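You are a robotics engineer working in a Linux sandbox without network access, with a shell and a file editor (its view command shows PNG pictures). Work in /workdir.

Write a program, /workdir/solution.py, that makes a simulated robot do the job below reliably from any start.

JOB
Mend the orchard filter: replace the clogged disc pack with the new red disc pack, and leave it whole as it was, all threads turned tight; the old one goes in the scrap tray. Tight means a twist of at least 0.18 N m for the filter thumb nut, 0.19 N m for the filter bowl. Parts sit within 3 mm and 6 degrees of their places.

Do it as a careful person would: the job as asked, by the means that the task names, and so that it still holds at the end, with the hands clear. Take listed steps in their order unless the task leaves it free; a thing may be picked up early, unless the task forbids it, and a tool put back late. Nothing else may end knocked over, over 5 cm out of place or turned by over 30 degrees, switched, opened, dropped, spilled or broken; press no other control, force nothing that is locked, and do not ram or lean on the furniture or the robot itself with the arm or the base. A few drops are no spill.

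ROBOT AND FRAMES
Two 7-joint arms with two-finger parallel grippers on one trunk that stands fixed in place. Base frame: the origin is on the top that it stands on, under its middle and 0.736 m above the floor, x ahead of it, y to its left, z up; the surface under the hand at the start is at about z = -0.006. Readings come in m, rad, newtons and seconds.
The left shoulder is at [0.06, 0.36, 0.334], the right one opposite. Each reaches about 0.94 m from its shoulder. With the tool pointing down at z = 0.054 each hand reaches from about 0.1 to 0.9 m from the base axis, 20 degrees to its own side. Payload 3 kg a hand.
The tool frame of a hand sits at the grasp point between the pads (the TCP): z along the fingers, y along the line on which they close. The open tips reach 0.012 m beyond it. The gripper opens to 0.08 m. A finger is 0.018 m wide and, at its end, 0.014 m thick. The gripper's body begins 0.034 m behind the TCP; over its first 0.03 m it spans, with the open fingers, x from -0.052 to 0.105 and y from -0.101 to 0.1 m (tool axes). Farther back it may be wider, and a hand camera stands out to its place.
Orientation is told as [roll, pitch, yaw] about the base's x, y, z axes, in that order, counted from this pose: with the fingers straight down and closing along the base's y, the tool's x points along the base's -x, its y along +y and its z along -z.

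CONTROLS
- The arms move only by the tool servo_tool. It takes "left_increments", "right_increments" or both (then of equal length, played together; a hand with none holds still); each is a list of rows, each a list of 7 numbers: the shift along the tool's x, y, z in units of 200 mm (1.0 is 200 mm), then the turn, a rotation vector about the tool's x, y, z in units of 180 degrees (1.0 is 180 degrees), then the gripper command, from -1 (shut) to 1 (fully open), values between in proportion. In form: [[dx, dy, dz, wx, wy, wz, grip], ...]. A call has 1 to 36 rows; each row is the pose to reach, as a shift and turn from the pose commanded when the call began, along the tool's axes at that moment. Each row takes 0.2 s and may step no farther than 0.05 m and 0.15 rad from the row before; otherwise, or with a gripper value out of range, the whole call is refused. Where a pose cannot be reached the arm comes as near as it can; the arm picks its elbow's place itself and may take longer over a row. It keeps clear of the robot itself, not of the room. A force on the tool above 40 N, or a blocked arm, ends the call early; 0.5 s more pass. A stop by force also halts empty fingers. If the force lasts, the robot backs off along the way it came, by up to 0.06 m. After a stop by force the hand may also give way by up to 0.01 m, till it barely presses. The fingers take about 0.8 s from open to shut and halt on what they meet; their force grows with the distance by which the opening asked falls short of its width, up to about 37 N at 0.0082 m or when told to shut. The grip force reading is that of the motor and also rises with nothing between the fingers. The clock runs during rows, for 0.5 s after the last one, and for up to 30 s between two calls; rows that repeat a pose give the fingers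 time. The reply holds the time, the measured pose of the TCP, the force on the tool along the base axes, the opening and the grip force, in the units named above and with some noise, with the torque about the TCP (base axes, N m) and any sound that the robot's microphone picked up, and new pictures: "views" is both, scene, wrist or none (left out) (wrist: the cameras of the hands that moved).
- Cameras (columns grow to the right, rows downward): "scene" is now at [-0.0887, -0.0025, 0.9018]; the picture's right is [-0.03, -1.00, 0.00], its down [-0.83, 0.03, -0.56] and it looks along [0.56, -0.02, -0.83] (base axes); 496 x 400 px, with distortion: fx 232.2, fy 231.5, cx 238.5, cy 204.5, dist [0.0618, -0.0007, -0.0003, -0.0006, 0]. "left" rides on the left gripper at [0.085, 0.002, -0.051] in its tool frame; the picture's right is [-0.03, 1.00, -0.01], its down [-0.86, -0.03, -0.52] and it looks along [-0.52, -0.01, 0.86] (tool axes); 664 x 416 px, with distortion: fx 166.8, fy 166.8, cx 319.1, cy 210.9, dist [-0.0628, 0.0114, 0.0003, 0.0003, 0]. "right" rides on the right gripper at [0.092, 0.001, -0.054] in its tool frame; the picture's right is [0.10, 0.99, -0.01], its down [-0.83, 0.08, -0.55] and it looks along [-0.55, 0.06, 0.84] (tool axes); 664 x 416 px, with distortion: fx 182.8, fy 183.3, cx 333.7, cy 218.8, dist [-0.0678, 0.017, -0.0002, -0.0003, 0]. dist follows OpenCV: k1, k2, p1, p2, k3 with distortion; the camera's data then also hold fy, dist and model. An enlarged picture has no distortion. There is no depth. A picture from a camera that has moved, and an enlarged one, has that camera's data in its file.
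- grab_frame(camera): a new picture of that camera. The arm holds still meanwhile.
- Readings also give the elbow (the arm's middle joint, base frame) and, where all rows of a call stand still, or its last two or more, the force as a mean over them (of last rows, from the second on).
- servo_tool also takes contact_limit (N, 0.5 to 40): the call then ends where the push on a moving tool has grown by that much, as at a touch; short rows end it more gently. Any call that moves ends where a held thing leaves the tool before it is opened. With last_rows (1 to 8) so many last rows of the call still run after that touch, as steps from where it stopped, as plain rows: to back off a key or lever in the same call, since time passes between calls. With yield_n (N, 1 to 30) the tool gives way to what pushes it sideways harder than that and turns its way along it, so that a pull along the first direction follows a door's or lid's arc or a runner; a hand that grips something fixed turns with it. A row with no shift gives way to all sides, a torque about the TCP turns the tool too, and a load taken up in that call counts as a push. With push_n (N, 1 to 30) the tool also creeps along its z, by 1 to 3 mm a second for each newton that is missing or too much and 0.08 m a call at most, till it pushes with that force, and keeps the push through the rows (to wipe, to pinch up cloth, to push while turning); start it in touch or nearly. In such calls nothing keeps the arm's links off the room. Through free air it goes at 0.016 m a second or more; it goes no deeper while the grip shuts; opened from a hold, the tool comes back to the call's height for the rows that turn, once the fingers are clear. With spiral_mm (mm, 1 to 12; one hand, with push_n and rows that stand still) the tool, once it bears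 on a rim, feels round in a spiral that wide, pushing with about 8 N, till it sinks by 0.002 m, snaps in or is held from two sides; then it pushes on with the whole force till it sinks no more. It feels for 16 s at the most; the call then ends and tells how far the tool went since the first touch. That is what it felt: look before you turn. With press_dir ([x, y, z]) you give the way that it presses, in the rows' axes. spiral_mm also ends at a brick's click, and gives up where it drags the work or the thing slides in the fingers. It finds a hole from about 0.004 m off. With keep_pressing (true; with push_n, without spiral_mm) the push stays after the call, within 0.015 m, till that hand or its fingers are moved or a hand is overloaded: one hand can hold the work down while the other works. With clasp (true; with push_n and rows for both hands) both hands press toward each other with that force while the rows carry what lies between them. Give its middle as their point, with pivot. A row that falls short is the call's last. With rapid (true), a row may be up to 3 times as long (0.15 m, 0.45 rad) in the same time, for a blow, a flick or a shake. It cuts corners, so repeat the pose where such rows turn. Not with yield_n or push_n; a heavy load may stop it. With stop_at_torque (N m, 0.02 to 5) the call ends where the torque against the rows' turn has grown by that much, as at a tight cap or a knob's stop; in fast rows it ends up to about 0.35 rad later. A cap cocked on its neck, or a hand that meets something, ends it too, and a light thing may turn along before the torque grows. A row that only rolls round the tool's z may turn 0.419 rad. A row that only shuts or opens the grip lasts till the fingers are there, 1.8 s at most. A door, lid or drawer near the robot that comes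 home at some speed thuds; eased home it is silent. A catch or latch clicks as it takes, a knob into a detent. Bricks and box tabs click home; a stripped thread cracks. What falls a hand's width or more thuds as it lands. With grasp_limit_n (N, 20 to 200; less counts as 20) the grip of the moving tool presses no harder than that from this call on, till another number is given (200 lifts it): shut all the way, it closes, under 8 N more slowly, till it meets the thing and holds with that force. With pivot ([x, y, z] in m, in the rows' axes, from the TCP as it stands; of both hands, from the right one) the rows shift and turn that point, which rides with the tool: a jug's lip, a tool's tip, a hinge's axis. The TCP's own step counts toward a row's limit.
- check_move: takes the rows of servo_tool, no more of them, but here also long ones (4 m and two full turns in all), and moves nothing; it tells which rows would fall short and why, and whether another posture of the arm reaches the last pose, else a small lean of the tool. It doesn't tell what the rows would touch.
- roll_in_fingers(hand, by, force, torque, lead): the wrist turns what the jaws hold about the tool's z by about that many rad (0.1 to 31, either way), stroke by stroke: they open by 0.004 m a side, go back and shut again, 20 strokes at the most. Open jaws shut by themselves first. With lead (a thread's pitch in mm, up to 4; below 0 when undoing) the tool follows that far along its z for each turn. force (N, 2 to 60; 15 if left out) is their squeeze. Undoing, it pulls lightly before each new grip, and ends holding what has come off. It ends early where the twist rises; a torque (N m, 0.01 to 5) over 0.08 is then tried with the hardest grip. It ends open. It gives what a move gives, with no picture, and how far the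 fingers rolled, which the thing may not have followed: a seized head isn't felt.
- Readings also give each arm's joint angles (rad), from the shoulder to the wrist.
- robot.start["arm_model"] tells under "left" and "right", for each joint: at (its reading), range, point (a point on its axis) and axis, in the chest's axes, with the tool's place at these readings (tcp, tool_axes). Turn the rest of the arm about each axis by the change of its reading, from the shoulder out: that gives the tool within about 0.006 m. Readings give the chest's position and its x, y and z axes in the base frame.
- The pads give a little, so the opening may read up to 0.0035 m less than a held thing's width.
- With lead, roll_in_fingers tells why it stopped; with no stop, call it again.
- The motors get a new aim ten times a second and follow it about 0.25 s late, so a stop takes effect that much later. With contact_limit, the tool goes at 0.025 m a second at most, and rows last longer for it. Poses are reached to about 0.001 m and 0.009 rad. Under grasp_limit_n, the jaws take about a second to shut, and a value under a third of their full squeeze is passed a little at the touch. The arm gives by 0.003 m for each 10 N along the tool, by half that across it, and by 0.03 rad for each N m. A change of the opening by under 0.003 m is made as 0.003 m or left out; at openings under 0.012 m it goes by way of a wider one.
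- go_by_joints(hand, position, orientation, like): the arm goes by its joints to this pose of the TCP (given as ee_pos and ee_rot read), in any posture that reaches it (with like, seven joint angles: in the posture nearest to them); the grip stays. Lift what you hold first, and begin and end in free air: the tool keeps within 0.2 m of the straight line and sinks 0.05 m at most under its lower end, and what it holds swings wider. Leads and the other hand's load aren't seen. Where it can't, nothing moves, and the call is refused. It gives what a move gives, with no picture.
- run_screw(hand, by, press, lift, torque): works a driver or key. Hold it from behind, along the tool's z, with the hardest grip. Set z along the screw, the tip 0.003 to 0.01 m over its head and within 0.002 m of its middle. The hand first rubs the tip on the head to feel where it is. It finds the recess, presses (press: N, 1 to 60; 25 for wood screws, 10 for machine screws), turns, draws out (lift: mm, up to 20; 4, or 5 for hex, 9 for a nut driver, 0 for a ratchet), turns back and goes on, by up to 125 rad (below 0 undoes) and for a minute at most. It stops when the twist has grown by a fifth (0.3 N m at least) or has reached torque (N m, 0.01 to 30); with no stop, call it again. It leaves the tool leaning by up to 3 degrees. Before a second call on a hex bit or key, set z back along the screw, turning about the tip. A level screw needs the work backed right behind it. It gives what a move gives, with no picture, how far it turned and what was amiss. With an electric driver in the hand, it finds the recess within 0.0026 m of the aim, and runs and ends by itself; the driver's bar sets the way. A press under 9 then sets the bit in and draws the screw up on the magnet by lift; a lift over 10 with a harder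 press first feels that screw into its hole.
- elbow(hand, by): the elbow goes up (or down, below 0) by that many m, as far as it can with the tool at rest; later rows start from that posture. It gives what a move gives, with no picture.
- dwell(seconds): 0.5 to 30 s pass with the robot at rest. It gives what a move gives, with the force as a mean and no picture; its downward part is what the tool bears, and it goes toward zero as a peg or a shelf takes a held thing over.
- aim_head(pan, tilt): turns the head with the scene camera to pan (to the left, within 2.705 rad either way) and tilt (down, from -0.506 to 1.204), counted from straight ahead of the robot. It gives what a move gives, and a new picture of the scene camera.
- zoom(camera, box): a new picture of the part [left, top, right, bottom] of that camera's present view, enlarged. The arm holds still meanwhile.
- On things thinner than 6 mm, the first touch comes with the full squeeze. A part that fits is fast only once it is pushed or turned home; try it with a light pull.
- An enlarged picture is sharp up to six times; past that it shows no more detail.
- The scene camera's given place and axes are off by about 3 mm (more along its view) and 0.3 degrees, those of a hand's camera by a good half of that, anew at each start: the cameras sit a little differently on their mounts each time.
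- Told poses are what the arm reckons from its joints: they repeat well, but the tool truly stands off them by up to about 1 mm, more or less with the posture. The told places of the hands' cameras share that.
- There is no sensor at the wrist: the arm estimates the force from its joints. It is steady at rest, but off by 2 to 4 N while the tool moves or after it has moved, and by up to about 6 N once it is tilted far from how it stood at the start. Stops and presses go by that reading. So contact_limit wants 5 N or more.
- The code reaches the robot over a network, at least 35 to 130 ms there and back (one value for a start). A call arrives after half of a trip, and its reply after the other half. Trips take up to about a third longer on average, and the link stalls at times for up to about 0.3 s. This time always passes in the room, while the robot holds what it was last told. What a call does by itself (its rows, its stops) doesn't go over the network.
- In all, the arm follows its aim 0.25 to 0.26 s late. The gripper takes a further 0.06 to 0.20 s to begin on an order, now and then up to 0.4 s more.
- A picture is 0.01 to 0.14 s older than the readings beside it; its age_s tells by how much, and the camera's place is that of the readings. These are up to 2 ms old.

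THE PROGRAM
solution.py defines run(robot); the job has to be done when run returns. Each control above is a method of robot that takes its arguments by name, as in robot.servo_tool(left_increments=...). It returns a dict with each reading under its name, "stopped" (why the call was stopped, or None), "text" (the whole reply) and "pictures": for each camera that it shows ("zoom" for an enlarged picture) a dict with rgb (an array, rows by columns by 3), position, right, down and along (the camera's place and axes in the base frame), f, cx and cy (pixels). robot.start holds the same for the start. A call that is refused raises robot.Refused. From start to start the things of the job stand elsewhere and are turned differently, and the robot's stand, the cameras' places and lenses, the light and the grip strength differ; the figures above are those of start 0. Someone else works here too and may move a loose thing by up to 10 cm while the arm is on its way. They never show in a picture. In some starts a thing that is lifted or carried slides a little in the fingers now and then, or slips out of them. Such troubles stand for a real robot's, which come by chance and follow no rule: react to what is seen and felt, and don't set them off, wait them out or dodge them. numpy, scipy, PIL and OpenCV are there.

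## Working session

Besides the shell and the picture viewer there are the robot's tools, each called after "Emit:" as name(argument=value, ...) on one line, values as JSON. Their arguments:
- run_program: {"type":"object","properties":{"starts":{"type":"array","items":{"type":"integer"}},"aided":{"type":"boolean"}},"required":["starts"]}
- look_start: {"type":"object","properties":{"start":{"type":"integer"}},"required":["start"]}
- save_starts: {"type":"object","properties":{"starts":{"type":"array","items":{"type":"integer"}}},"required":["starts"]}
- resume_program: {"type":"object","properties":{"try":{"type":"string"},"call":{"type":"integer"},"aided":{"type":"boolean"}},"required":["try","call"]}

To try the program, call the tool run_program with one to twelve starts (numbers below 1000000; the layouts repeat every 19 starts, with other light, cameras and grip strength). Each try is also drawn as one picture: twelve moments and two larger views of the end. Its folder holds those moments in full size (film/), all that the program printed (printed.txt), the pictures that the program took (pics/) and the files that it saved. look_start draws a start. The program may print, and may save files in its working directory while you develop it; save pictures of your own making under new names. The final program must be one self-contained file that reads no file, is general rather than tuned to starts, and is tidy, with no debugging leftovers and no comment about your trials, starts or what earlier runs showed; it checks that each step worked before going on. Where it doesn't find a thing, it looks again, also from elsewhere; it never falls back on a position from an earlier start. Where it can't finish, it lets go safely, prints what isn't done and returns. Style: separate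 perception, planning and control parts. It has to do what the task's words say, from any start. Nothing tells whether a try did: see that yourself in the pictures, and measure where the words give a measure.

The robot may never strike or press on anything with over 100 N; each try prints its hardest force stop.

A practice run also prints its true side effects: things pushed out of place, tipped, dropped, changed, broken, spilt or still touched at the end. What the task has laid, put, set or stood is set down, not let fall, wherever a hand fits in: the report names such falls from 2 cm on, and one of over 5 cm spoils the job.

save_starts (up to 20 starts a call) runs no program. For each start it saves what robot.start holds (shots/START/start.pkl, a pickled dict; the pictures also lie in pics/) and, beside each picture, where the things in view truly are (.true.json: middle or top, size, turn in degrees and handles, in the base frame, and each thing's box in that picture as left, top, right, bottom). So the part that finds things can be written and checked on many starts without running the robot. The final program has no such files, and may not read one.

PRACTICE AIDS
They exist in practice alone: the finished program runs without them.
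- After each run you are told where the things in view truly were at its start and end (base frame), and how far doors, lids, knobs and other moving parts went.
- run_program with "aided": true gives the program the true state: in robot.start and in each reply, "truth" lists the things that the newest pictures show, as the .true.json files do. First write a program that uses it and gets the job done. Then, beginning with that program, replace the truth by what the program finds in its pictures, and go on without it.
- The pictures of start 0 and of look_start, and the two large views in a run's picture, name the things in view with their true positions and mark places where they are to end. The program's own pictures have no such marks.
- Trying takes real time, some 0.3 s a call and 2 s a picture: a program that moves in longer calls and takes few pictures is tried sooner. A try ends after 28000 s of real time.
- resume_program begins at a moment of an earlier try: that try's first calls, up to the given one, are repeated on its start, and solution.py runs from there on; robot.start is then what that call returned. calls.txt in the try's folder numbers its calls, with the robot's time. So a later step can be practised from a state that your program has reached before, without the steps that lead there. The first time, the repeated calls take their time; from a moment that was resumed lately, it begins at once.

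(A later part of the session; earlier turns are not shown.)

Emit:
run_program(starts=[6006,6007,6008,6009,6010,6011,6012,6013,6014,6015], aided=true)

```text
start 6006: the program ran to its end; ended at 921 s after 601 calls; force stops 0; side effects: none; picture: runs/086_start6006/film.png
truly, at the start (base frame, m): filter head middle [0.519, -0.046, 0.077], turned 117.0 degrees; red disc pack middle [0.526, -0.272, 0.016], turned 106.0 degrees; yellow disc pack middle [0.519, -0.046, 0.1], turned 117.0 degrees; blue disc pack middle [0.519, -0.046, 0.122], turned 117.0 degrees; filter collar middle [0.519, -0.046, 0.138], turned 117.0 degrees; filter thumb nut middle [0.519, -0.046, 0.15], turned 117.0 degrees; filter bowl middle [0.519, -0.046, 0.125], turned -150.0 degrees; clogged disc pack middle [0.519, -0.046, 0.078], turned 117.0 degrees; filter scrap top [0.485, 0.227, 0.003], turned 108.0 degrees; scrap tray middle [0.485, 0.227, 0.014], turned 108.0 degrees; orchard filter leaflet middle [0.203, 0.03, 0.131], turned 109.0 degrees; filter spares board middle [0.44, -0.263, 0.008], turned 44.0 degrees
truly, at the end (base frame, m): filter head middle [0.519, -0.046, 0.077], turned 117.0 degrees; red disc pack middle [0.519, -0.047, 0.078], turned 90.0 degrees; yellow disc pack middle [0.519, -0.046, 0.1], turned 103.0 degrees; blue disc pack middle [0.518, -0.046, 0.122], turned 22.0 degrees; filter collar middle [0.519, -0.046, 0.137], turned 111.0 degrees; filter thumb nut middle [0.519, -0.046, 0.15], turned -24.0 degrees; filter bowl middle [0.519, -0.046, 0.124], turned 17.0 degrees; clogged disc pack middle [0.475, 0.222, 0.014], turned 177.0 degrees; filter scrap top [0.485, 0.227, 0.003], turned 108.0 degrees; orange t-shirt middle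 [0.275, -0.551, 0.035], its own corners (two of the hem, then the upper outer ends) [[0.344, -0.541, 0.006], [0.287, -0.551, 0.006], [0.231, -0.46, 0.006], [0.342, -0.626, 0.006]], the middle of its top edge [0.17, -0.551, 0.006], 22% lying open; small wash basket middle [0.277, -0.546, 0.032], turned 97.0 degrees
The filter is mended, and the clogged pack is in the tray.

start 6007: the program ran to its end; ended at 1080 s after 703 calls; force stops 0; side effects: none; picture: runs/086_start6007/film.png
truly, at the start (base frame, m): filter head middle [0.317, -0.025, 0.07], turned 134.0 degrees; red disc pack middle [0.471, -0.183, 0.003], turned 134.0 degrees; yellow disc pack middle [0.317, -0.025, 0.093], turned 134.0 degrees; blue disc pack middle [0.317, -0.025, 0.115], turned 134.0 degrees; filter collar middle [0.317, -0.025, 0.131], turned 134.0 degrees; filter thumb nut middle [0.317, -0.025, 0.145], turned -74.0 degrees; filter bowl middle [0.317, -0.025, 0.117], turned 134.0 degrees; clogged disc pack middle [0.317, -0.025, 0.071], turned 134.0 degrees; filter scrap top [0.177, 0.25, -0.004], turned 125.0 degrees; filter spares board middle [0.556, -0.139, 0.001], turned 148.0 degrees
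truly, at the end (base frame, m): filter head middle [0.317, -0.025, 0.07], turned 134.0 degrees; red disc pack middle [0.317, -0.026, 0.071], turned -162.0 degrees; yellow disc pack middle [0.317, -0.026, 0.093], turned 140.0 degrees; blue disc pack middle [0.317, -0.026, 0.115], turned -124.0 degrees; filter collar middle [0.317, -0.026, 0.131], turned -96.0 degrees; filter thumb nut middle [0.317, -0.025, 0.144], turned -109.0 degrees; filter bowl middle [0.317, -0.025, 0.117], turned 95.0 degrees; clogged disc pack middle [0.2, 0.232, 0.007], turned 4.0 degrees; filter scrap top [0.179, 0.253, -0.004], turned 125.0 degrees; orange t-shirt middle [0.522, -0.522, 0.029], its own corners (two of the hem, then the upper outer ends) [[0.567, -0.472, -0.001], [0.531, -0.516, -0.001], [0.43, -0.481, -0.001], [0.616, -0.535, -0.001]], the middle of its top edge [0.443, -0.59, 0.0], 21% lying open; small wash basket middle [0.512, -0.518, 0.025], turned 137.0 degrees
Trying again, since a part slipped out of the fingers.
Trying again, since a part slipped out of the fingers.
Trying again, since the fingers missed the thumb nut.
Trying again, since a part slipped out of the fingers.
Trying again, since the bowl did not sit well in the fingers.
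The filter is mended, and the clogged pack is in the tray.

start 6008: the program ran to its end; ended at 817 s after 546 calls; force stops 0; side effects: none; picture: runs/086_start6008/film.png
truly, at the start (base frame, m): filter head middle [0.592, -0.045, 0.071], turned 101.0 degrees; red disc pack middle [0.506, -0.27, 0.01], turned 92.0 degrees; yellow disc pack middle [0.592, -0.045, 0.094], turned 101.0 degrees; blue disc pack middle [0.592, -0.045, 0.116], turned 101.0 degrees; filter collar middle [0.592, -0.045, 0.132], turned 101.0 degrees; filter thumb nut middle [0.592, -0.045, 0.146], turned -54.0 degrees; filter bowl middle [0.592, -0.045, 0.119], turned 101.0 degrees; clogged disc pack middle [0.592, -0.045, 0.072], turned 101.0 degrees; filter scrap top [0.461, 0.184, -0.003], turned 111.0 degrees; scrap tray middle [0.461, 0.184, 0.008], turned 111.0 degrees; filter spares board middle [0.587, -0.242, 0.002], turned 144.0 degrees; orchard filter leaflet middle [0.216, -0.068, 0.126], turned 97.0 degrees
truly, at the end (base frame, m): filter head middle [0.592, -0.045, 0.071], turned 101.0 degrees; red disc pack middle [0.592, -0.045, 0.072], turned 173.0 degrees; yellow disc pack middle [0.592, -0.045, 0.094], turned 96.0 degrees; blue disc pack middle [0.592, -0.046, 0.116], turned 96.0 degrees; filter collar middle [0.593, -0.045, 0.132], turned 81.0 degrees; filter thumb nut middle [0.592, -0.045, 0.145], turned 146.0 degrees; filter bowl middle [0.592, -0.045, 0.119], turned -122.0 degrees; clogged disc pack middle [0.452, 0.193, 0.008], turned 151.0 degrees; filter scrap top [0.461, 0.184, -0.003], turned 111.0 degrees; orange t-shirt middle [0.299, -0.586, 0.031], its own corners (two of the hem, then the upper outer ends) [[0.365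, -0.571, 0.001], [0.311, -0.586, 0.001], [0.247, -0.5, 0.0], [0.369, -0.65, 0.0]], the middle of its top edge [0.196, -0.597, 0.001], 21% lying open; small wash basket middle [0.294, -0.577, 0.026], turned 102.0 degrees
The filter is mended, and the clogged pack is in the tray.

start 6009: the program ran to its end; ended at 465 s after 177 calls; force stops 0; side effects: filter bowl on the floor; picture: runs/086_start6009/film.png
truly, at the start (base frame, m): filter head middle [0.564, -0.106, 0.076], turned 100.0 degrees; red disc pack middle [0.602, -0.323, 0.017], turned 100.0 degrees; yellow disc pack middle [0.564, -0.106, 0.099], turned 100.0 degrees; blue disc pack middle [0.564, -0.106, 0.121], turned 100.0 degrees; filter collar middle [0.564, -0.106, 0.137], turned 100.0 degrees; filter thumb nut middle [0.564, -0.106, 0.152], turned -41.0 degrees; filter bowl middle [0.564, -0.106, 0.126], turned 84.0 degrees; clogged disc pack middle [0.564, -0.106, 0.077], turned 100.0 degrees; filter scrap top [0.489, 0.185, 0.002], turned 99.0 degrees; scrap tray middle [0.489, 0.185, 0.013], turned 99.0 degrees; filter spares board middle [0.58, -0.386, 0.007], turned 72.0 degrees
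truly, at the end (base frame, m): filter head middle [0.564, -0.106, 0.076], turned 100.0 degrees; red disc pack middle [0.602, -0.323, 0.017], turned 100.0 degrees; yellow disc pack middle [0.564, -0.106, 0.099], turned 100.0 degrees; blue disc pack middle [0.564, -0.106, 0.121], turned 100.0 degrees; filter collar middle [0.564, -0.106, 0.137], turned 100.0 degrees; filter thumb nut middle [0.564, -0.106, 0.152], turned -41.0 degrees; filter bowl middle [1.216, -0.048, -0.703], turned 101.0 degrees; clogged disc pack middle [0.564, -0.106, 0.077], turned 100.0 degrees; filter scrap top [0.489, 0.185, 0.002], turned 99.0 degrees; scrap tray middle [0.489, 0.185, 0.013], turned 99.0 degrees; orchard filter leaflet middle [0.239, -0.102, 0.13], turned 106.0 degrees
Trying again, since a part slipped out of the fingers.
Trying again, since the bowl is not to be found within reach.
END             ^^^^^^^^^^^^^^^^^^^^^^^^^^^
ValueError: gave up

start 6010: the program ran to its end; ended at 919 s after 566 calls; force stops 0; side effects: none; picture: runs/086_start6010/film.png
truly, at the start (base frame, m): filter head middle [0.401, -0.093, 0.071], turned 106.0 degrees; red disc pack middle [0.557, -0.251, 0.004], turned 118.0 degrees; yellow disc pack middle [0.401, -0.093, 0.094], turned 106.0 degrees; blue disc pack middle [0.401, -0.093, 0.116], turned 106.0 degrees; filter collar middle [0.401, -0.093, 0.132], turned 106.0 degrees; filter thumb nut middle [0.401, -0.093, 0.146], turned 104.0 degrees; filter bowl middle [0.401, -0.093, 0.119], turned 106.0 degrees; clogged disc pack middle [0.401, -0.093, 0.072], turned 106.0 degrees; filter scrap top [0.395, 0.149, -0.003], turned 103.0 degrees; filter spares board middle [0.508, -0.336, 0.002], turned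 122.0 degrees; scrap tray middle [0.395, 0.149, 0.008], turned 103.0 degrees
truly, at the end (base frame, m): filter head middle [0.4, -0.094, 0.071], turned 109.0 degrees; red disc pack middle [0.4, -0.093, 0.072], turned -37.0 degrees; yellow disc pack middle [0.4, -0.094, 0.094], turned 91.0 degrees; blue disc pack middle [0.4, -0.094, 0.116], turned 94.0 degrees; filter collar middle [0.4, -0.093, 0.132], turned -145.0 degrees; filter thumb nut middle [0.4, -0.094, 0.145], turned -63.0 degrees; filter bowl middle [0.4, -0.094, 0.119], turned -77.0 degrees; clogged disc pack middle [0.408, 0.15, 0.008], turned 33.0 degrees; filter scrap top [0.395, 0.149, -0.003], turned 103.0 degrees; orange t-shirt middle [0.286, -0.603, 0.031], its own corners (two of the hem, then the upper outer ends) [[0.351, -0.588, 0.001], [0.297, -0.603, 0.001], [0.234, -0.517, 0.0], [0.355, -0.667, 0.0]], the middle of its top edge [0.183, -0.613, 0.001], 21% lying open; small wash basket middle [0.28, -0.594, 0.026], turned 102.0 degrees
Trying again, since a part slipped out of the fingers.
The filter is mended, and the clogged pack is in the tray.

start 6011: the program ran to its end; ended at 1005 s after 620 calls; force stops 0; side effects: none; picture: runs/086_start6011/film.png
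truly, at the start (base frame, m): filter head middle [0.501, -0.052, 0.07], turned 102.0 degrees; red disc pack middle [0.545, -0.268, 0.01], turned 102.0 degrees; yellow disc pack middle [0.501, -0.052, 0.092], turned 102.0 degrees; blue disc pack middle [0.501, -0.052, 0.114], turned 102.0 degrees; filter collar middle [0.501, -0.052, 0.13], turned 102.0 degrees; filter thumb nut middle [0.501, -0.052, 0.143], turned 102.0 degrees; filter bowl middle [0.501, -0.052, 0.117], turned 102.0 degrees; clogged disc pack middle [0.501, -0.052, 0.07], turned 102.0 degrees; filter scrap top [0.499, 0.159, -0.005], turned 89.0 degrees; filter spares board middle [0.493, -0.28, 0.0], turned 108.0 degrees
truly, at the end (base frame, m): filter head middle [0.5, -0.053, 0.07], turned 101.0 degrees; red disc pack middle [0.501, -0.052, 0.07], turned -127.0 degrees; yellow disc pack middle [0.501, -0.052, 0.092], turned 106.0 degrees; blue disc pack middle [0.501, -0.053, 0.114], turned 10.0 degrees; filter collar middle [0.501, -0.052, 0.13], turned -158.0 degrees; filter thumb nut middle [0.5, -0.053, 0.143], turned 65.0 degrees; filter bowl middle [0.5, -0.053, 0.117], turned -33.0 degrees; clogged disc pack middle [0.49, 0.157, 0.006], turned 166.0 degrees; filter scrap top [0.499, 0.16, -0.005], turned 88.0 degrees; orange t-shirt middle [0.277, -0.586, 0.029], its own corners (two of the hem, then the upper outer ends) [[0.343, -0.577, -0.001], [0.288, -0.587, -0.001], [0.232, -0.496, -0.002], [0.34, -0.656, -0.002]], the middle of its top edge [0.173, -0.588, -0.001], 21% lying open; small wash basket middle [0.272, -0.577, 0.024], turned 97.0 degrees
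Trying again, since a part slipped out of the fingers.
Trying again, since the bowl had to be slid into the open.
The filter is mended, and the clogged pack is in the tray.

start 6012: the program ran to its end; ended at 954 s after 627 calls; force stops 0; side effects: none; picture: runs/086_start6012/film.png
truly, at the start (base frame, m): filter head middle [0.477, -0.162, 0.069], turned 67.0 degrees; red disc pack middle [0.5, -0.391, 0.007], turned 79.0 degrees; yellow disc pack middle [0.477, -0.162, 0.092], turned 67.0 degrees; blue disc pack middle [0.477, -0.162, 0.114], turned 67.0 degrees; filter collar middle [0.477, -0.162, 0.13], turned 67.0 degrees; filter thumb nut middle [0.477, -0.162, 0.142], turned 67.0 degrees; filter bowl middle [0.477, -0.162, 0.119], turned -12.0 degrees; clogged disc pack middle [0.477, -0.162, 0.07], turned 67.0 degrees; filter scrap top [0.507, 0.128, -0.005], turned 90.0 degrees; filter spares board middle [0.578, -0.371, 0.0], turned 131.0 degrees; scrap tray middle [0.507, 0.128, 0.006], turned 90.0 degrees; orchard filter leaflet middle [0.239, -0.078, 0.123], turned 93.0 degrees
truly, at the end (base frame, m): filter head middle [0.476, -0.162, 0.069], turned 67.0 degrees; red disc pack middle [0.476, -0.162, 0.07], turned 128.0 degrees; yellow disc pack middle [0.477, -0.162, 0.092], turned 62.0 degrees; blue disc pack middle [0.477, -0.162, 0.114], turned -157.0 degrees; filter collar middle [0.476, -0.162, 0.129], turned 121.0 degrees; filter thumb nut middle [0.476, -0.162, 0.142], turned 74.0 degrees; filter bowl middle [0.476, -0.162, 0.116], turned 0.0 degrees; clogged disc pack middle [0.5, 0.128, 0.006], turned 157.0 degrees; filter scrap top [0.507, 0.128, -0.005], turned 90.0 degrees; orange t-shirt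 middle [0.229, -0.593, 0.028], its own corners (two of the hem, then the upper outer ends) [[0.296, -0.59, -0.002], [0.24, -0.595, -0.002], [0.194, -0.498, -0.002], [0.285, -0.669, -0.002]], the middle of its top edge [0.126, -0.584, -0.002], 21% lying open; small wash basket middle [0.225, -0.583, 0.024], turned 91.0 degrees
Trying again, since a part slipped out of the fingers.
The filter is mended, and the clogged pack is in the tray.

start 6013: the program ran to its end; ended at 1315 s after 821 calls; force stops 0; side effects: none; picture: runs/086_start6013/film.png
truly, at the start (base frame, m): filter head middle [0.472, 0.09, 0.078], turned 157.0 degrees; red disc pack middle [0.607, -0.072, 0.019], turned 152.0 degrees; yellow disc pack middle [0.472, 0.09, 0.101], turned 157.0 degrees; blue disc pack middle [0.472, 0.09, 0.123], turned 157.0 degrees; filter collar middle [0.472, 0.09, 0.139], turned 157.0 degrees; filter thumb nut middle [0.472, 0.09, 0.152], turned -74.0 degrees; filter bowl middle [0.472, 0.09, 0.127], turned -43.0 degrees; clogged disc pack middle [0.472, 0.09, 0.079], turned 157.0 degrees; filter scrap top [0.193, 0.159, 0.004], turned 131.0 degrees; filter spares board middle [0.645, -0.101, 0.009], turned 170.0 degrees; orchard filter leaflet middle [0.229, -0.246, 0.132], turned 141.0 degrees
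truly, at the end (base frame, m): filter head middle [0.472, 0.09, 0.078], turned 157.0 degrees; red disc pack middle [0.472, 0.089, 0.079], turned 1.0 degrees; yellow disc pack middle [0.472, 0.09, 0.101], turned 127.0 degrees; blue disc pack middle [0.471, 0.09, 0.123], turned 142.0 degrees; filter collar middle [0.472, 0.09, 0.139], turned -134.0 degrees; filter thumb nut middle [0.472, 0.09, 0.152], turned -157.0 degrees; filter bowl middle [0.472, 0.09, 0.125], turned 64.0 degrees; clogged disc pack middle [0.207, 0.155, 0.015], turned 66.0 degrees; filter scrap top [0.193, 0.159, 0.004], turned 131.0 degrees; orange t-shirt middle [0.602, -0.489, 0.037], its own corners (two of the hem, then the upper outer ends) [[0.641, -0.434, 0.007], [0.611, -0.481, 0.007], [0.506, -0.461, 0.007], [0.697, -0.49, 0.007]], the middle of its top edge [0.533, -0.567, 0.008], 21% lying open
Trying again, since the arm was held up.
Trying again, since the arm was held up.
Trying again, since the arm was held up.
Trying again, since the arm was held up.
Trying again, since the arm was held up.
Trying again, since the filter is not where it stood.
Trying again, since the blue disc pack is not to be seen on the filter.
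Trying again, since the blue disc pack had to be slid into the open.
Trying again, since the blue disc pack did not sit well in the fingers.
The filter is mended, and the clogged pack is in the tray.

start 6014: the program ran to its end; ended at 815 s after 520 calls; force stops 0; side effects: none; picture: runs/086_start6014/film.png
truly, at the start (base frame, m): filter head middle [0.455, -0.114, 0.074], turned 75.0 degrees; red disc pack middle [0.505, -0.363, 0.015], turned 86.0 degrees; yellow disc pack middle [0.455, -0.114, 0.097], turned 75.0 degrees; blue disc pack middle [0.455, -0.114, 0.119], turned 75.0 degrees; filter collar middle [0.455, -0.114, 0.135], turned 75.0 degrees; filter thumb nut middle [0.455, -0.114, 0.148], turned 75.0 degrees; filter bowl middle [0.455, -0.114, 0.123], turned -119.0 degrees; clogged disc pack middle [0.455, -0.114, 0.075], turned 75.0 degrees; filter scrap top [0.492, 0.155, 0.0], turned 91.0 degrees; scrap tray middle [0.492, 0.155, 0.011], turned 91.0 degrees; filter spares board middle [0.486, -0.302, 0.005], turned 88.0 degrees
truly, at the end (base frame, m): filter head middle [0.455, -0.114, 0.074], turned 75.0 degrees; red disc pack middle [0.456, -0.114, 0.075], turned 96.0 degrees; yellow disc pack middle [0.456, -0.113, 0.097], turned 71.0 degrees; blue disc pack middle [0.455, -0.114, 0.119], turned 110.0 degrees; filter collar middle [0.455, -0.113, 0.135], turned -154.0 degrees; filter thumb nut middle [0.455, -0.114, 0.148], turned 103.0 degrees; filter bowl middle [0.455, -0.114, 0.122], turned -13.0 degrees; clogged disc pack middle [0.479, 0.153, 0.011], turned 161.0 degrees; filter scrap top [0.492, 0.155, 0.0], turned 91.0 degrees; orange t-shirt middle [0.176, -0.629, 0.032], its own corners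 (two of the hem, then the upper outer ends) [[0.245, -0.635, 0.004], [0.188, -0.631, 0.004], [0.155, -0.531, 0.003], [0.223, -0.723, 0.003]], the middle of its top edge [0.073, -0.606, 0.004], 22% lying open
The filter is mended, and the clogged pack is in the tray.

start 6015: the program ran to its end; ended at 1148 s after 709 calls; force stops 0; side effects: none; picture: runs/086_start6015/film.png
truly, at the start (base frame, m): filter head middle [0.556, 0.053, 0.069], turned 126.0 degrees; red disc pack middle [0.601, -0.172, 0.007], turned 118.0 degrees; yellow disc pack middle [0.556, 0.053, 0.092], turned 126.0 degrees; blue disc pack middle [0.556, 0.053, 0.114], turned 126.0 degrees; filter collar middle [0.556, 0.053, 0.13], turned 126.0 degrees; filter thumb nut middle [0.556, 0.053, 0.143], turned 126.0 degrees; filter bowl middle [0.556, 0.053, 0.117], turned -115.0 degrees; clogged disc pack middle [0.556, 0.053, 0.07], turned 126.0 degrees; filter scrap top [0.423, 0.282, -0.005], turned 106.0 degrees; scrap tray middle [0.423, 0.282, 0.006], turned 106.0 degrees; filter spares board middle [0.531, -0.224, 0.0], turned 89.0 degrees
truly, at the end (base frame, m): filter head middle [0.556, 0.053, 0.069], turned 126.0 degrees; red disc pack middle [0.556, 0.053, 0.07], turned -96.0 degrees; yellow disc pack middle [0.556, 0.053, 0.092], turned 136.0 degrees; blue disc pack middle [0.556, 0.053, 0.114], turned 22.0 degrees; filter collar middle [0.557, 0.053, 0.13], turned 106.0 degrees; filter thumb nut middle [0.556, 0.053, 0.143], turned -34.0 degrees; filter bowl middle [0.556, 0.053, 0.116], turned 0.0 degrees; clogged disc pack middle [0.42, 0.279, 0.006], turned 162.0 degrees; filter scrap top [0.423, 0.282, -0.005], turned 106.0 degrees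; orange t-shirt middle [0.307, -0.521, 0.028], its own corners (two of the hem, then the upper outer ends) [[0.372, -0.503, -0.002], [0.319, -0.52, -0.002], [0.252, -0.437, -0.002], [0.38, -0.582, -0.002]], the middle of its top edge [0.205, -0.536, -0.001], 21% lying open; small wash basket middle [0.302, -0.512, 0.024], turned 105.0 degrees
Trying again, since the arm was held up.
Trying again, since the filter is not where it stood.
Trying again, since the red disc pack did not find its seat.
Trying again, since the blue disc pack is not to be seen on the filter.
Trying again, since the blue disc pack was not down on its seat.
The filter is mended, and the clogged pack is in the tray.
```

```bash
cd /workdir && wc -l src/*.py && cat src/80_job.py
```

```text
  179 src/10_head.py
  126 src/20_things.py
  172 src/30_picture.py
  239 src/35_find.py
  448 src/50_plan.py
  190 src/70_control.py
  534 src/80_job.py
 1888 total
class Job:
    """The steps of the repair. Each checks its outcome and raises Trouble where that is wrong."""

    def __init__(self, robot):
        self.troubles = (Trouble, robot.Refused)
        self.arm, self.idle_arm = Arm(robot, "right"), Arm(robot, "left")
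        self.eyes = Eyes(robot, self.arm)
        self.bench = Bench()
        self.overview = None    # the latest from the head
        self.load = None        # the part in the fingers
        self.hold = None        # its pose in the tool's frame
        self.missed = []        # tool poses that did not work out, and are tried last

    def steps(self):
        """The whole job, as a series of what is to be done and the call that does it."""
        yield "find the filter and the tray", self.get_ready
        taken_off = []
        while (part := self.bench.stack[-1]) is not CLOGGED:
            yield f"take the {part.name} off", partial(self.remove, part)
            taken_off.append(part)
        yield "put the clogged pack in the tray", self.discard
        for part in (RED, *reversed(taken_off)):
            yield f"fit the {part.name}", partial(self.install, part)
        yield "leave the clogged pack in the tray", self.check_tray

    def shortcomings(self):
        """What is not yet where it belongs, in words."""
        places = self.bench.places
        if not (CLOGGED in places and TRAY in places and self.bench.in_tray(places[CLOGGED])):
            yield "the clogged pack is not in the tray"
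        for part in (RED, YELLOW, BLUE, COLLAR, NUT, BOWL):
            if part not in self.bench.stack:
                yield f"the {part.name} is not on the filter"

    def persist(self, step):
        """Does the step, trying anew after a trouble."""
        for left in reversed(range(ATTEMPTS)):
            try:
                return step()
            except self.troubles as trouble:
                with suppress(*self.troubles):
                    self.recover(trouble)
                if not left:
                    raise
                print(f"Trying again, since {trouble}.")

    def recover(self, trouble):
        """Notes where a part was lost, and frees the hand unless it carries one."""
        self.arm.rest()
        if self.load and not self.holds(self.load):
            self.bench.places[self.load] = resting(self.load, self.bench.under(self.arm.pose))
            self.load = None
        if not self.load:
            self.let_go()
            if isinstance(trouble, NoRoom):
                self.arm.untangle()
                self.survey()

    # ---- getting about ----

    def holds(self, part):
        return not self.arm.is_empty() if is_makeshift(self.hold) else self.arm.holds(part.width)

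    def burden(self):
        """Points over the fingers and what they hold, in the tool's frame."""
        points = fingers(self.arm.reading("grip_width"))
        return np.vstack([points, corners_of(self.load, self.hold)]) if self.load else points

    def approach(self, tools, lift=0.0, ahead=0.0):
        """Returns the first tool pose that is in reach, having gone so far over and ahead of it."""
        self.arm.keep_elbow_up()
        choices = list(itertools.islice(distinct(tools), 40))
        choices.sort(key=lambda tool: sum(tool.is_near(other, 0.05, 0.5) for other in self.missed))
        for tool in choices:
            over = tool.shifted(lift * UP)
            end = over.shifted(ahead * heading(yaw_of(tool)))
            for path in self.bench.routes(self.arm.aim, end, self.burden(), self.load):
                whole = path + glide(end, over) + glide(over, tool)
                if (self.bench.clears(self.arm.linkage, self.arm.angles, whole)
                        and self.arm.can_follow(whole)):
                    if self.arm.follow(path):
                        return tool
                    self.missed.append(tool)
                    self.arm.rise(HOVER)
                    raise Trouble("the arm was held up")
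        raise NoRoom("the arm has no room to get there")

    def grasp(self, part, pose, tool, leeway):
        """Comes down on the part, at least to within the leeway, and shuts the fingers."""
        self.arm.move(tool.at_height(self.arm.aim.p[2]))
        if self.arm.feel_to(tool.p[2], 1.5 * TOUCH) and self.arm.pose.p[2] > tool.p[2] + leeway:
            raise Trouble(f"something is in the way of the fingers at the {part.name}")
        self.arm.centre(tool.p)
        self.hold = self.arm.pose.inverse() @ pose
        self.shut_on(part)

    def shut_on(self, part):
        self.arm.open_to(0)
        if not self.holds(part):
            raise Trouble(f"the fingers missed the {part.name}")

    def let_go(self):
        """Opens the fingers and lifts them clear."""
        if self.arm.opening == 0:
            self.arm.open_to(min(WIDE_OPEN, self.arm.reading("grip_width") + PLAY))
        self.load = None
        if self.arm.aim.p[2] < TALLEST:
            self.arm.rise(HOVER)

    # ---- looking ----

    def look_from_head(self):
        self.approach([ASIDE])
        return Overview(self.eyes.from_head(TABLE_AREA), self.bench.table)

    def look_from_above(self, place):
        self.approach(self.bench.views(place, 0.26, self.burden()))
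        return Overview(self.eyes.from_hand(place + polygon(0.17, 8)), self.bench.table)

    def overviews(self, place):
        """Looks for something from over the place, then from the head, then from all round."""
        yield self.look_from_above(place)
        yield self.look_from_head()
        for spot in sorted(LOOKOUTS, key=lambda spot: apart(spot, place)):
            yield self.look_from_above(spot)

    def survey(self):
        """Notes where the filter, the tray and everything that could be in the way stands."""
        self.overview = self.look_from_head()
        places = self.bench.places
        for thing in (HEAD, BOARD, TRAY):
            pose = self.overview.find_flat(thing, places.get(thing))
            for spot in [] if thing is BOARD else LOOKOUTS:
                pose = pose or self.look_from_above(spot).find_flat(thing, places.get(thing))
            if pose is None and thing is not BOARD:
                raise Trouble(f"the {thing.name} is not to be seen")
            if pose and (thing not in places or apart(pose.p, places[thing].p) > 0.008):
                places[thing] = pose
            if thing in places:
                self.overview.explain(thing, places[thing])
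        self.note_clutter()

    def note_clutter(self):
        for thing, pose in self.bench.everything().items():
            self.overview.explain(thing, pose)
        self.bench.clutter, self.bench.on_table = self.overview.clutter(), self.overview.on_table

    def look_at(self, part, pose):
        """A picture from the hand of the part, if it is at or near that pose."""
        return self.eyes.from_hand(around(corners_of(part, pose)[:, None], 0.012))

    def see_seated(self, part, reach=0.009):
        """Goes over the part's seat and returns the part's pose there, or None."""
        self.arm.open_to(part.width + PLAY)
        seat = self.bench.seat(part)
        grips = self.bench.grips(part, seat, self.bench.tilt_for(part))
        self.approach(grips, self.bench.lift_for(part))
        guess = seat.p + part.thread / 2 * UP
        return find_upright(self.eyes.from_hand(around(guess, 0.024 + reach)), part, guess, reach)

    def see_filter(self):
        """Checks from beside it that the filter stands where it is thought to."""
        head = self.bench.places[HEAD]
        picture = self.eyes.from_hand(around(head.p + SPINDLE_TIP * UP, 0.03))
        if self.bench.stack:
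            top = self.bench.stack[-1]
            pose = find_upright(picture, top, self.bench.seat(top).p, 0.009)
        else:
            pose = find_spindle(picture, head)
        if pose is None:
            self.survey()
            raise Trouble("the filter is not where it stood")
        if apart(pose.p, head.p) > 0.0025:
            self.bench.shift_filter((pose.p - head.p) * LEVEL)

    def see_load(self):
        """Measures how the part sits in the fingers; if it sits badly, it is put down."""
        part, hold = self.load, None
        if not is_makeshift(self.hold):
            picture = self.look_at(part, self.arm.pose @ self.hold)
            hold = find_held(picture, part, self.arm.pose, self.hold)
        if self.arm.is_empty():
            raise Trouble(f"the {part.name} is no longer in the fingers")
        if hold is None or not self.holds(part):
            self.park(part)
            raise Trouble(f"the {part.name} did not sit well in the fingers")
        self.hold = hold

    def see_loose(self, part):
        """The pose of a loose part under the hand, or None if it is no longer there."""
        last = self.bench.places[part]
        return find_again(self.look_at(part, last), part, last)

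    def see_near(self, part, spot):
        """Goes to look at the spot and returns the pose of the loose part there, or None."""
        views = self.bench.views(spot, part.foot + 0.1, self.burden())
        self.approach(views, ahead=0.04 + 0.4 * part.foot)
        pose = find_loose(self.eyes.from_hand(spot + polygon(part.foot + 0.05, 8)), part, spot)
        return pose if pose and not self.bench.on_spindle(pose) else None

    def guesses(self, part):
        """Spots to look for a loose part: where it was last, then wherever it seems to show."""
        last = self.bench.places.get(part)
        if last:
            yield spot_under(part, last)
        for overview in self.overviews(self.bench.under(last or self.bench.places[HEAD])):
            poses = itertools.filterfalse(self.bench.on_spindle, overview.sightings(part, 4))
            yield from map(self.bench.under, itertools.islice(poses, 3))

    def is_on_filter(self, part):
        """Tells whether the part is on the filter; one that is lost may have fallen onto it."""
        head = self.bench.places[HEAD]
        loose = part is not self.load and part not in self.bench.stack
        near = apart(self.bench.places.get(part, head).p, head.p) < 0.06
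        if loose and near and self.see_seated(part):
            self.bench.places.pop(part, None)
            self.bench.stack.append(part)
        return part in self.bench.stack

    def is_in_tray(self, part):
        """Tells whether the part is in the tray; one that is lost may have fallen into it."""
        if part is self.load or part in self.bench.stack:
            return False
        sightings = self.look_from_above(self.bench.places[TRAY].p).sightings(part, 3)
        for sighting in filter(self.bench.in_tray, sightings):
            pose = self.see_near(part, self.bench.under(sighting))
            if pose and self.bench.in_tray(pose):
                self.bench.places[part] = pose
                return True
        return False

    # ---- the steps ----

    def get_ready(self):
        """Parks the idle arm, surveys the table and trues both cameras up."""
        self.idle_arm.rest()
        self.idle_arm.travel(sweep(self.idle_arm.aim, IDLE))
        self.arm.open_to(WIDE_OPEN)
        self.bench = Bench()
        self.survey()
        for spot in LOOKOUTS:
            self.approach(self.bench.views(spot, 0.26, self.burden()))
            if self.eyes.calibrate():
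                break
        bowl = self.see_seated(BOWL, reach=0.024)
        if bowl is None:
            raise Trouble("the bowl is not to be seen on the filter")
        error = self.bench.seat(BOWL).p - bowl.p
        self.eyes.scene_error += error * LEVEL
        self.bench.places = {HEAD: self.bench.places[HEAD].shifted(-error)}
        self.survey()
        for pose in self.overview.sightings(RED, 1):
            self.bench.places[RED] = resting(RED, self.bench.under(pose))
            self.note_clutter()

    def remove(self, part):
        self.take(part)
        self.park(part)

    def discard(self):
        if self.is_in_tray(CLOGGED):
            return
        self.take(CLOGGED)
        way_out = self.arm.aim
        try:
            tool = self.approach(self.bench.scrappings(CLOGGED, self.hold), HOVER)
        except NoRoom:
            self.park(CLOGGED)
            raise
        self.set_down(CLOGGED, tool)
        pose = self.see_loose(CLOGGED)
        self.approach([way_out])
        self.survey()
        if pose is None or not self.bench.in_tray(pose):
            raise Trouble("the clogged pack does not lie in the tray")

    def check_tray(self):
        self.survey()
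        if not any(map(self.bench.in_tray, self.overview.sightings(CLOGGED, 3))):
            self.discard()

    def install(self, part):
        if not self.is_on_filter(part):
            self.fetch(part)
            self.put_on(part)
        if part.pitch:
            self.screw_on(part)
        offset = self.see_fitted(part).p - self.bench.seat(part).p
        if np.any(np.abs(offset) > (0.005, 0.005, 0.002)):
            self.take_off(part)
            raise Trouble(f"the {part.name} was not down on its seat")

    # ---- handling the parts ----

    def see_fitted(self, part):
        """The pose of a part that has been put on; it counts as lost if it is not there."""
        pose = self.see_seated(part)
        if pose is None:
            self.survey()
            self.bench.places[part] = resting(self.bench.stack.pop(), self.bench.places[HEAD].p)
            raise Trouble(f"the {part.name} is not to be seen on the filter")
        return pose

    def take(self, part):
        if self.is_on_filter(part):
            self.take_off(part)
        elif self.load is not part:
            self.pick_up(part)
        self.see_load()

    def fetch(self, part):
        """Gets hold of a loose part in the way that its seat calls for."""
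        tilt = self.bench.tilt_for(part)
        for _ in range(3):
            if self.load is not part:
                self.pick_up(part, tilt)
            self.see_load()
            if abs(tilt_in(self.hold) - tilt) < 6 * DEGREE:
                return
            self.park(part)
        raise Trouble(f"the hand gets no good hold of the {part.name}")

    def grasp_seated(self, part, pose):
        if part.pitch or apart(pose.p, self.bench.places[HEAD].p) > 0.003:
            self.bench.shift_filter((pose.p - self.bench.places[HEAD].p) * LEVEL)
        self.grasp(part, pose, Pose(pose @ (part.grip * UP), self.arm.aim.R), leeway=0.002)

    def take_off(self, part):
        """Takes the topmost part off the filter and lifts it clear of the spindle."""
        pose = self.see_seated(part)
        if pose is None:
            self.survey()
            raise Trouble(f"the {part.name} is not to be seen on the filter")
        if part is COLLAR and CLOGGED in self.bench.stack:
            self.bench.shift_filter((pose.p - self.bench.seat(part).p) * UP)
            packs = around(self.bench.seat(self.bench.stack[1]).p, 0.05)
            self.bench.stack[:3] = read_packs(self.eyes.from_hand(packs), self.bench.places[HEAD])
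        hover = self.arm.aim.p[2]
        self.grasp_seated(part, pose)
        if part.pitch:
            self.unscrew(part)
        self.load = self.bench.stack.pop()
        if self.arm.feel_to(hover, 2 * TOUCH):
            self.bench.stack.append(part)
            self.load = None
            raise Trouble(f"the {part.name} did not come up freely")

    def reach_for(self, part, pose, tilt):
        """Goes over a loose part, with that tilt if there is room, and looks at it once more.

        Returns the tool pose for taking it, or None if it is not there.
        """
        for _ in range(2):
            planned = self.bench.places[part] = pose
            self.note_clutter()
            grips = self.bench.grips(part, pose, tilt) + self.bench.grips(part, pose, *TILTS)
            try:
                tool = self.approach(grips + self.bench.makeshift_grips(part, pose), HOVER)
            except NoRoom:
                self.slide_out(part)
                return None
            pose = self.see_loose(part)
            if pose is None:
                return None
            if apart(pose.p, planned.p) < 0.006 and abs(pose.axis @ planned.axis) > math.cos(0.07):
                break
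        upended = part is not BOWL and pose.axis @ tool.axis > 0
        self.bench.places[part] = pose @ Pose(R=turn(math.pi * X * upended))
        return tool.shifted(pose.p - planned.p)

    def slide_out(self, part):
        """Draws a cornered part out under the fingertips, if a second look shows it there."""
        pose = self.bench.places[part]
        shift = self.bench.way_out(part, pose)
        tool = self.approach(self.bench.touches(part, pose, shift), 1.5 * HOVER)
        self.arm.open_to(0 if part is BOWL else self.arm.opening)   # so as to hide the least
        seen = self.see_loose(part)
        if seen and apart(seen.p, pose.p) < 0.006:
            self.arm.open_to(0)
            if self.arm.feel_to(tool.p[2] - 0.006):
                self.arm.wipe(shift)
                self.bench.places[part] = pose.shifted(0.4 * shift)
            raise Trouble(f"the {part.name} had to be slid into the open")

    def seek(self, part, tilt):
        """Finds a loose part and goes over it. Returns the tool pose for taking it."""
        for spot in self.guesses(part):
            with suppress(NoRoom):
                pose = self.see_near(part, spot)
                if pose and (tool := self.reach_for(part, pose, tilt)):
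                    return tool
            self.bench.places.pop(part, None)
        raise NoRoom(f"the {part.name} is not to be found within reach")

    def pick_up(self, part, tilt=0.0):
        self.arm.open_to(part.width + PLAY)
        tool = self.seek(part, tilt)
        pose = self.bench.places[part]
        if is_makeshift(hold := tool.inverse() @ pose):
            self.arm.open_to(min(WIDE_OPEN, span(part, hold) + PLAY))
        self.missed.append(tool)
        self.grasp(part, pose, tool, leeway=0.005)
        self.missed.pop()
        self.load = part
        del self.bench.places[part]
        self.arm.rise(HOVER)

    def set_down(self, part, tool):
        """Lowers the part from over that tool pose until it stands, and lets go of it."""
        touched = any(self.arm.feel_to(tool.p[2] - depth) for depth in (0.008, 0.018))
        if not touched or self.arm.pose.p[2] > tool.p[2] + 0.01:
            self.missed.append(tool)
            self.arm.rise(HOVER)
            self.survey()
            raise Trouble(f"the {part.name} found no footing")
        self.bench.places[part] = self.arm.pose @ self.hold
        self.let_go()

    def park(self, part):
        """Puts the part down out of the way: standing, if the hold and the room allow it."""
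        try:
            tools = [] if is_makeshift(self.hold) else self.bench.parkings(part, self.hold)
            tool = self.approach(tools, 0.04)
        except NoRoom:
            tool = self.approach(self.bench.layings(part, self.hold), 0.04)
        self.set_down(part, tool)

    def put_on(self, part):
        """Puts the held part on the filter. After a miss it looks whether the filter has moved."""
        fittings, lift = self.bench.fittings(part, self.hold), self.bench.lift_for(part) + 0.01
        self.approach(fittings, lift)
        self.see_load()
        if not (self.lower_onto_spindle(part) and self.start_thread(part)):
            self.approach(fittings, lift, ahead=0.06)
            self.see_filter()
            raise Trouble(f"the {part.name} did not find its seat")
        self.bench.stack.append(part)
        self.let_go()

    def lower_onto_spindle(self, part):
        """Tells whether the part has come to rest on its seat, or on the start of its thread."""
        foot = self.bench.seat(part).p - part.foot * UP
        over_tip = (SPINDLE_TIP + 0.008 - self.bench.seat_height(part)) * UP
        tool = setting(part, self.hold, yaw_of(self.arm.aim), tilt_in(self.hold)).shifted(foot)
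        self.arm.move(tool.shifted(over_tip), 0.008)
        self.arm.centre(foot, self.hold @ (-part.foot * UP))
        depth = tool.p[2] + part.thread
        touched = any(self.arm.feel_to(depth - beyond) for beyond in (0.005, 0.01))
        if self.arm.pose.p[2] > depth + 0.0015:
            self.arm.wiggle_down()
        return touched and self.arm.pose.p[2] < depth + 0.0025

    # ---- the threads ----

    def regrip(self, part, wrist):
        """Lets go, turns the wrist to that angle and grips anew."""
        self.arm.open_to(part.width + 0.01)
        self.arm.roll(wrist - self.arm.wrist)
        self.shut_on(part)

    def follows_pull(self):
        """Tells whether what is in the fingers comes up under a light pull."""
        before = self.arm.aim
        if not self.arm.feel_to(before.p[2] + 0.007):
            return True
        self.arm.move(before)
        return False

    def start_thread(self, part):
        """Turns the part into its thread, if it has one, and tells whether it may be let go."""
        if not part.pitch:
            return True
        self.arm.travel(helix(self.arm.aim, self.arm.aim @ self.hold.p, FIRST_TURN, part.pitch))
        return not self.follows_pull()

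    def unscrew(self, part):
        """Turns the part back, stroke by stroke, until it follows a light pull."""
        seated = self.bench.seat(part).p[2] + part.grip
        while self.arm.aim.p[2] < seated + 2 * part.thread:
            if not self.arm.roll(WRIST_RANGE[0] - self.arm.wrist, part.pitch):
                raise Trouble(f"the {part.name} does not turn")
            if self.arm.aim.p[2] > seated + 0.5 * part.thread and self.follows_pull():
                return
            self.regrip(part, WRIST_RANGE[1])
        raise Trouble(f"the {part.name} does not come off")

    def screw_on(self, part):
        """Turns the part on, stroke by stroke, until it is tight."""
        self.grasp_seated(part, self.see_fitted(part))
        seated = self.bench.seat(part).p[2] + part.grip
        for _ in range(round(2.5 * part.thread / part.pitch)):
            pitch = part.pitch if self.arm.aim.p[2] > seated - 0.001 else 0.0
            free = self.arm.roll(WRIST_RANGE[1] - self.arm.wrist, pitch, stop_at_torque=0.25)
            home = (not free or not pitch) and self.arm.aim.p[2] < seated + 0.003
            if home and self.tighten(part):
                return self.let_go()
            self.regrip(part, WRIST_RANGE[0])
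        raise Trouble(f"the {part.name} does not get tight")

    def tighten(self, part):
        """Turns on slowly, and tells whether that took on average the twist that is asked for."""
        self.arm.open_to(part.width + 0.01)
        self.arm.roll(WRIST_RANGE[0] + 1 - self.arm.wrist)
        unloaded = self.arm.mean_twist(1.0)
        self.shut_on(part)
        return self.arm.mean_twist(1.0) - unloaded >= part.twist

    def finish(self):
        """Puts down whatever is in the fingers and takes the hand away."""
        if self.load:
            try:
                self.park(self.load)
            except NoRoom:
                self.arm.feel_to(self.bench.table)
                self.let_go()
        self.approach([ASIDE])


def run(robot):
    job = Job(robot)
    for what, step in job.steps():
        try:
            job.persist(step)
        except job.troubles as trouble:
            print(f"Could not {what}, since {trouble}.")
            for shortcoming in job.shortcomings():
                print(f"Not done: {shortcoming}.")
            break
    else:
        print("The filter is mended, and the clogged pack is in the tray.")
    try:
        job.persist(job.finish)
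    except job.troubles as trouble:
        print(f"The hand is not clear, since {trouble}.")
```

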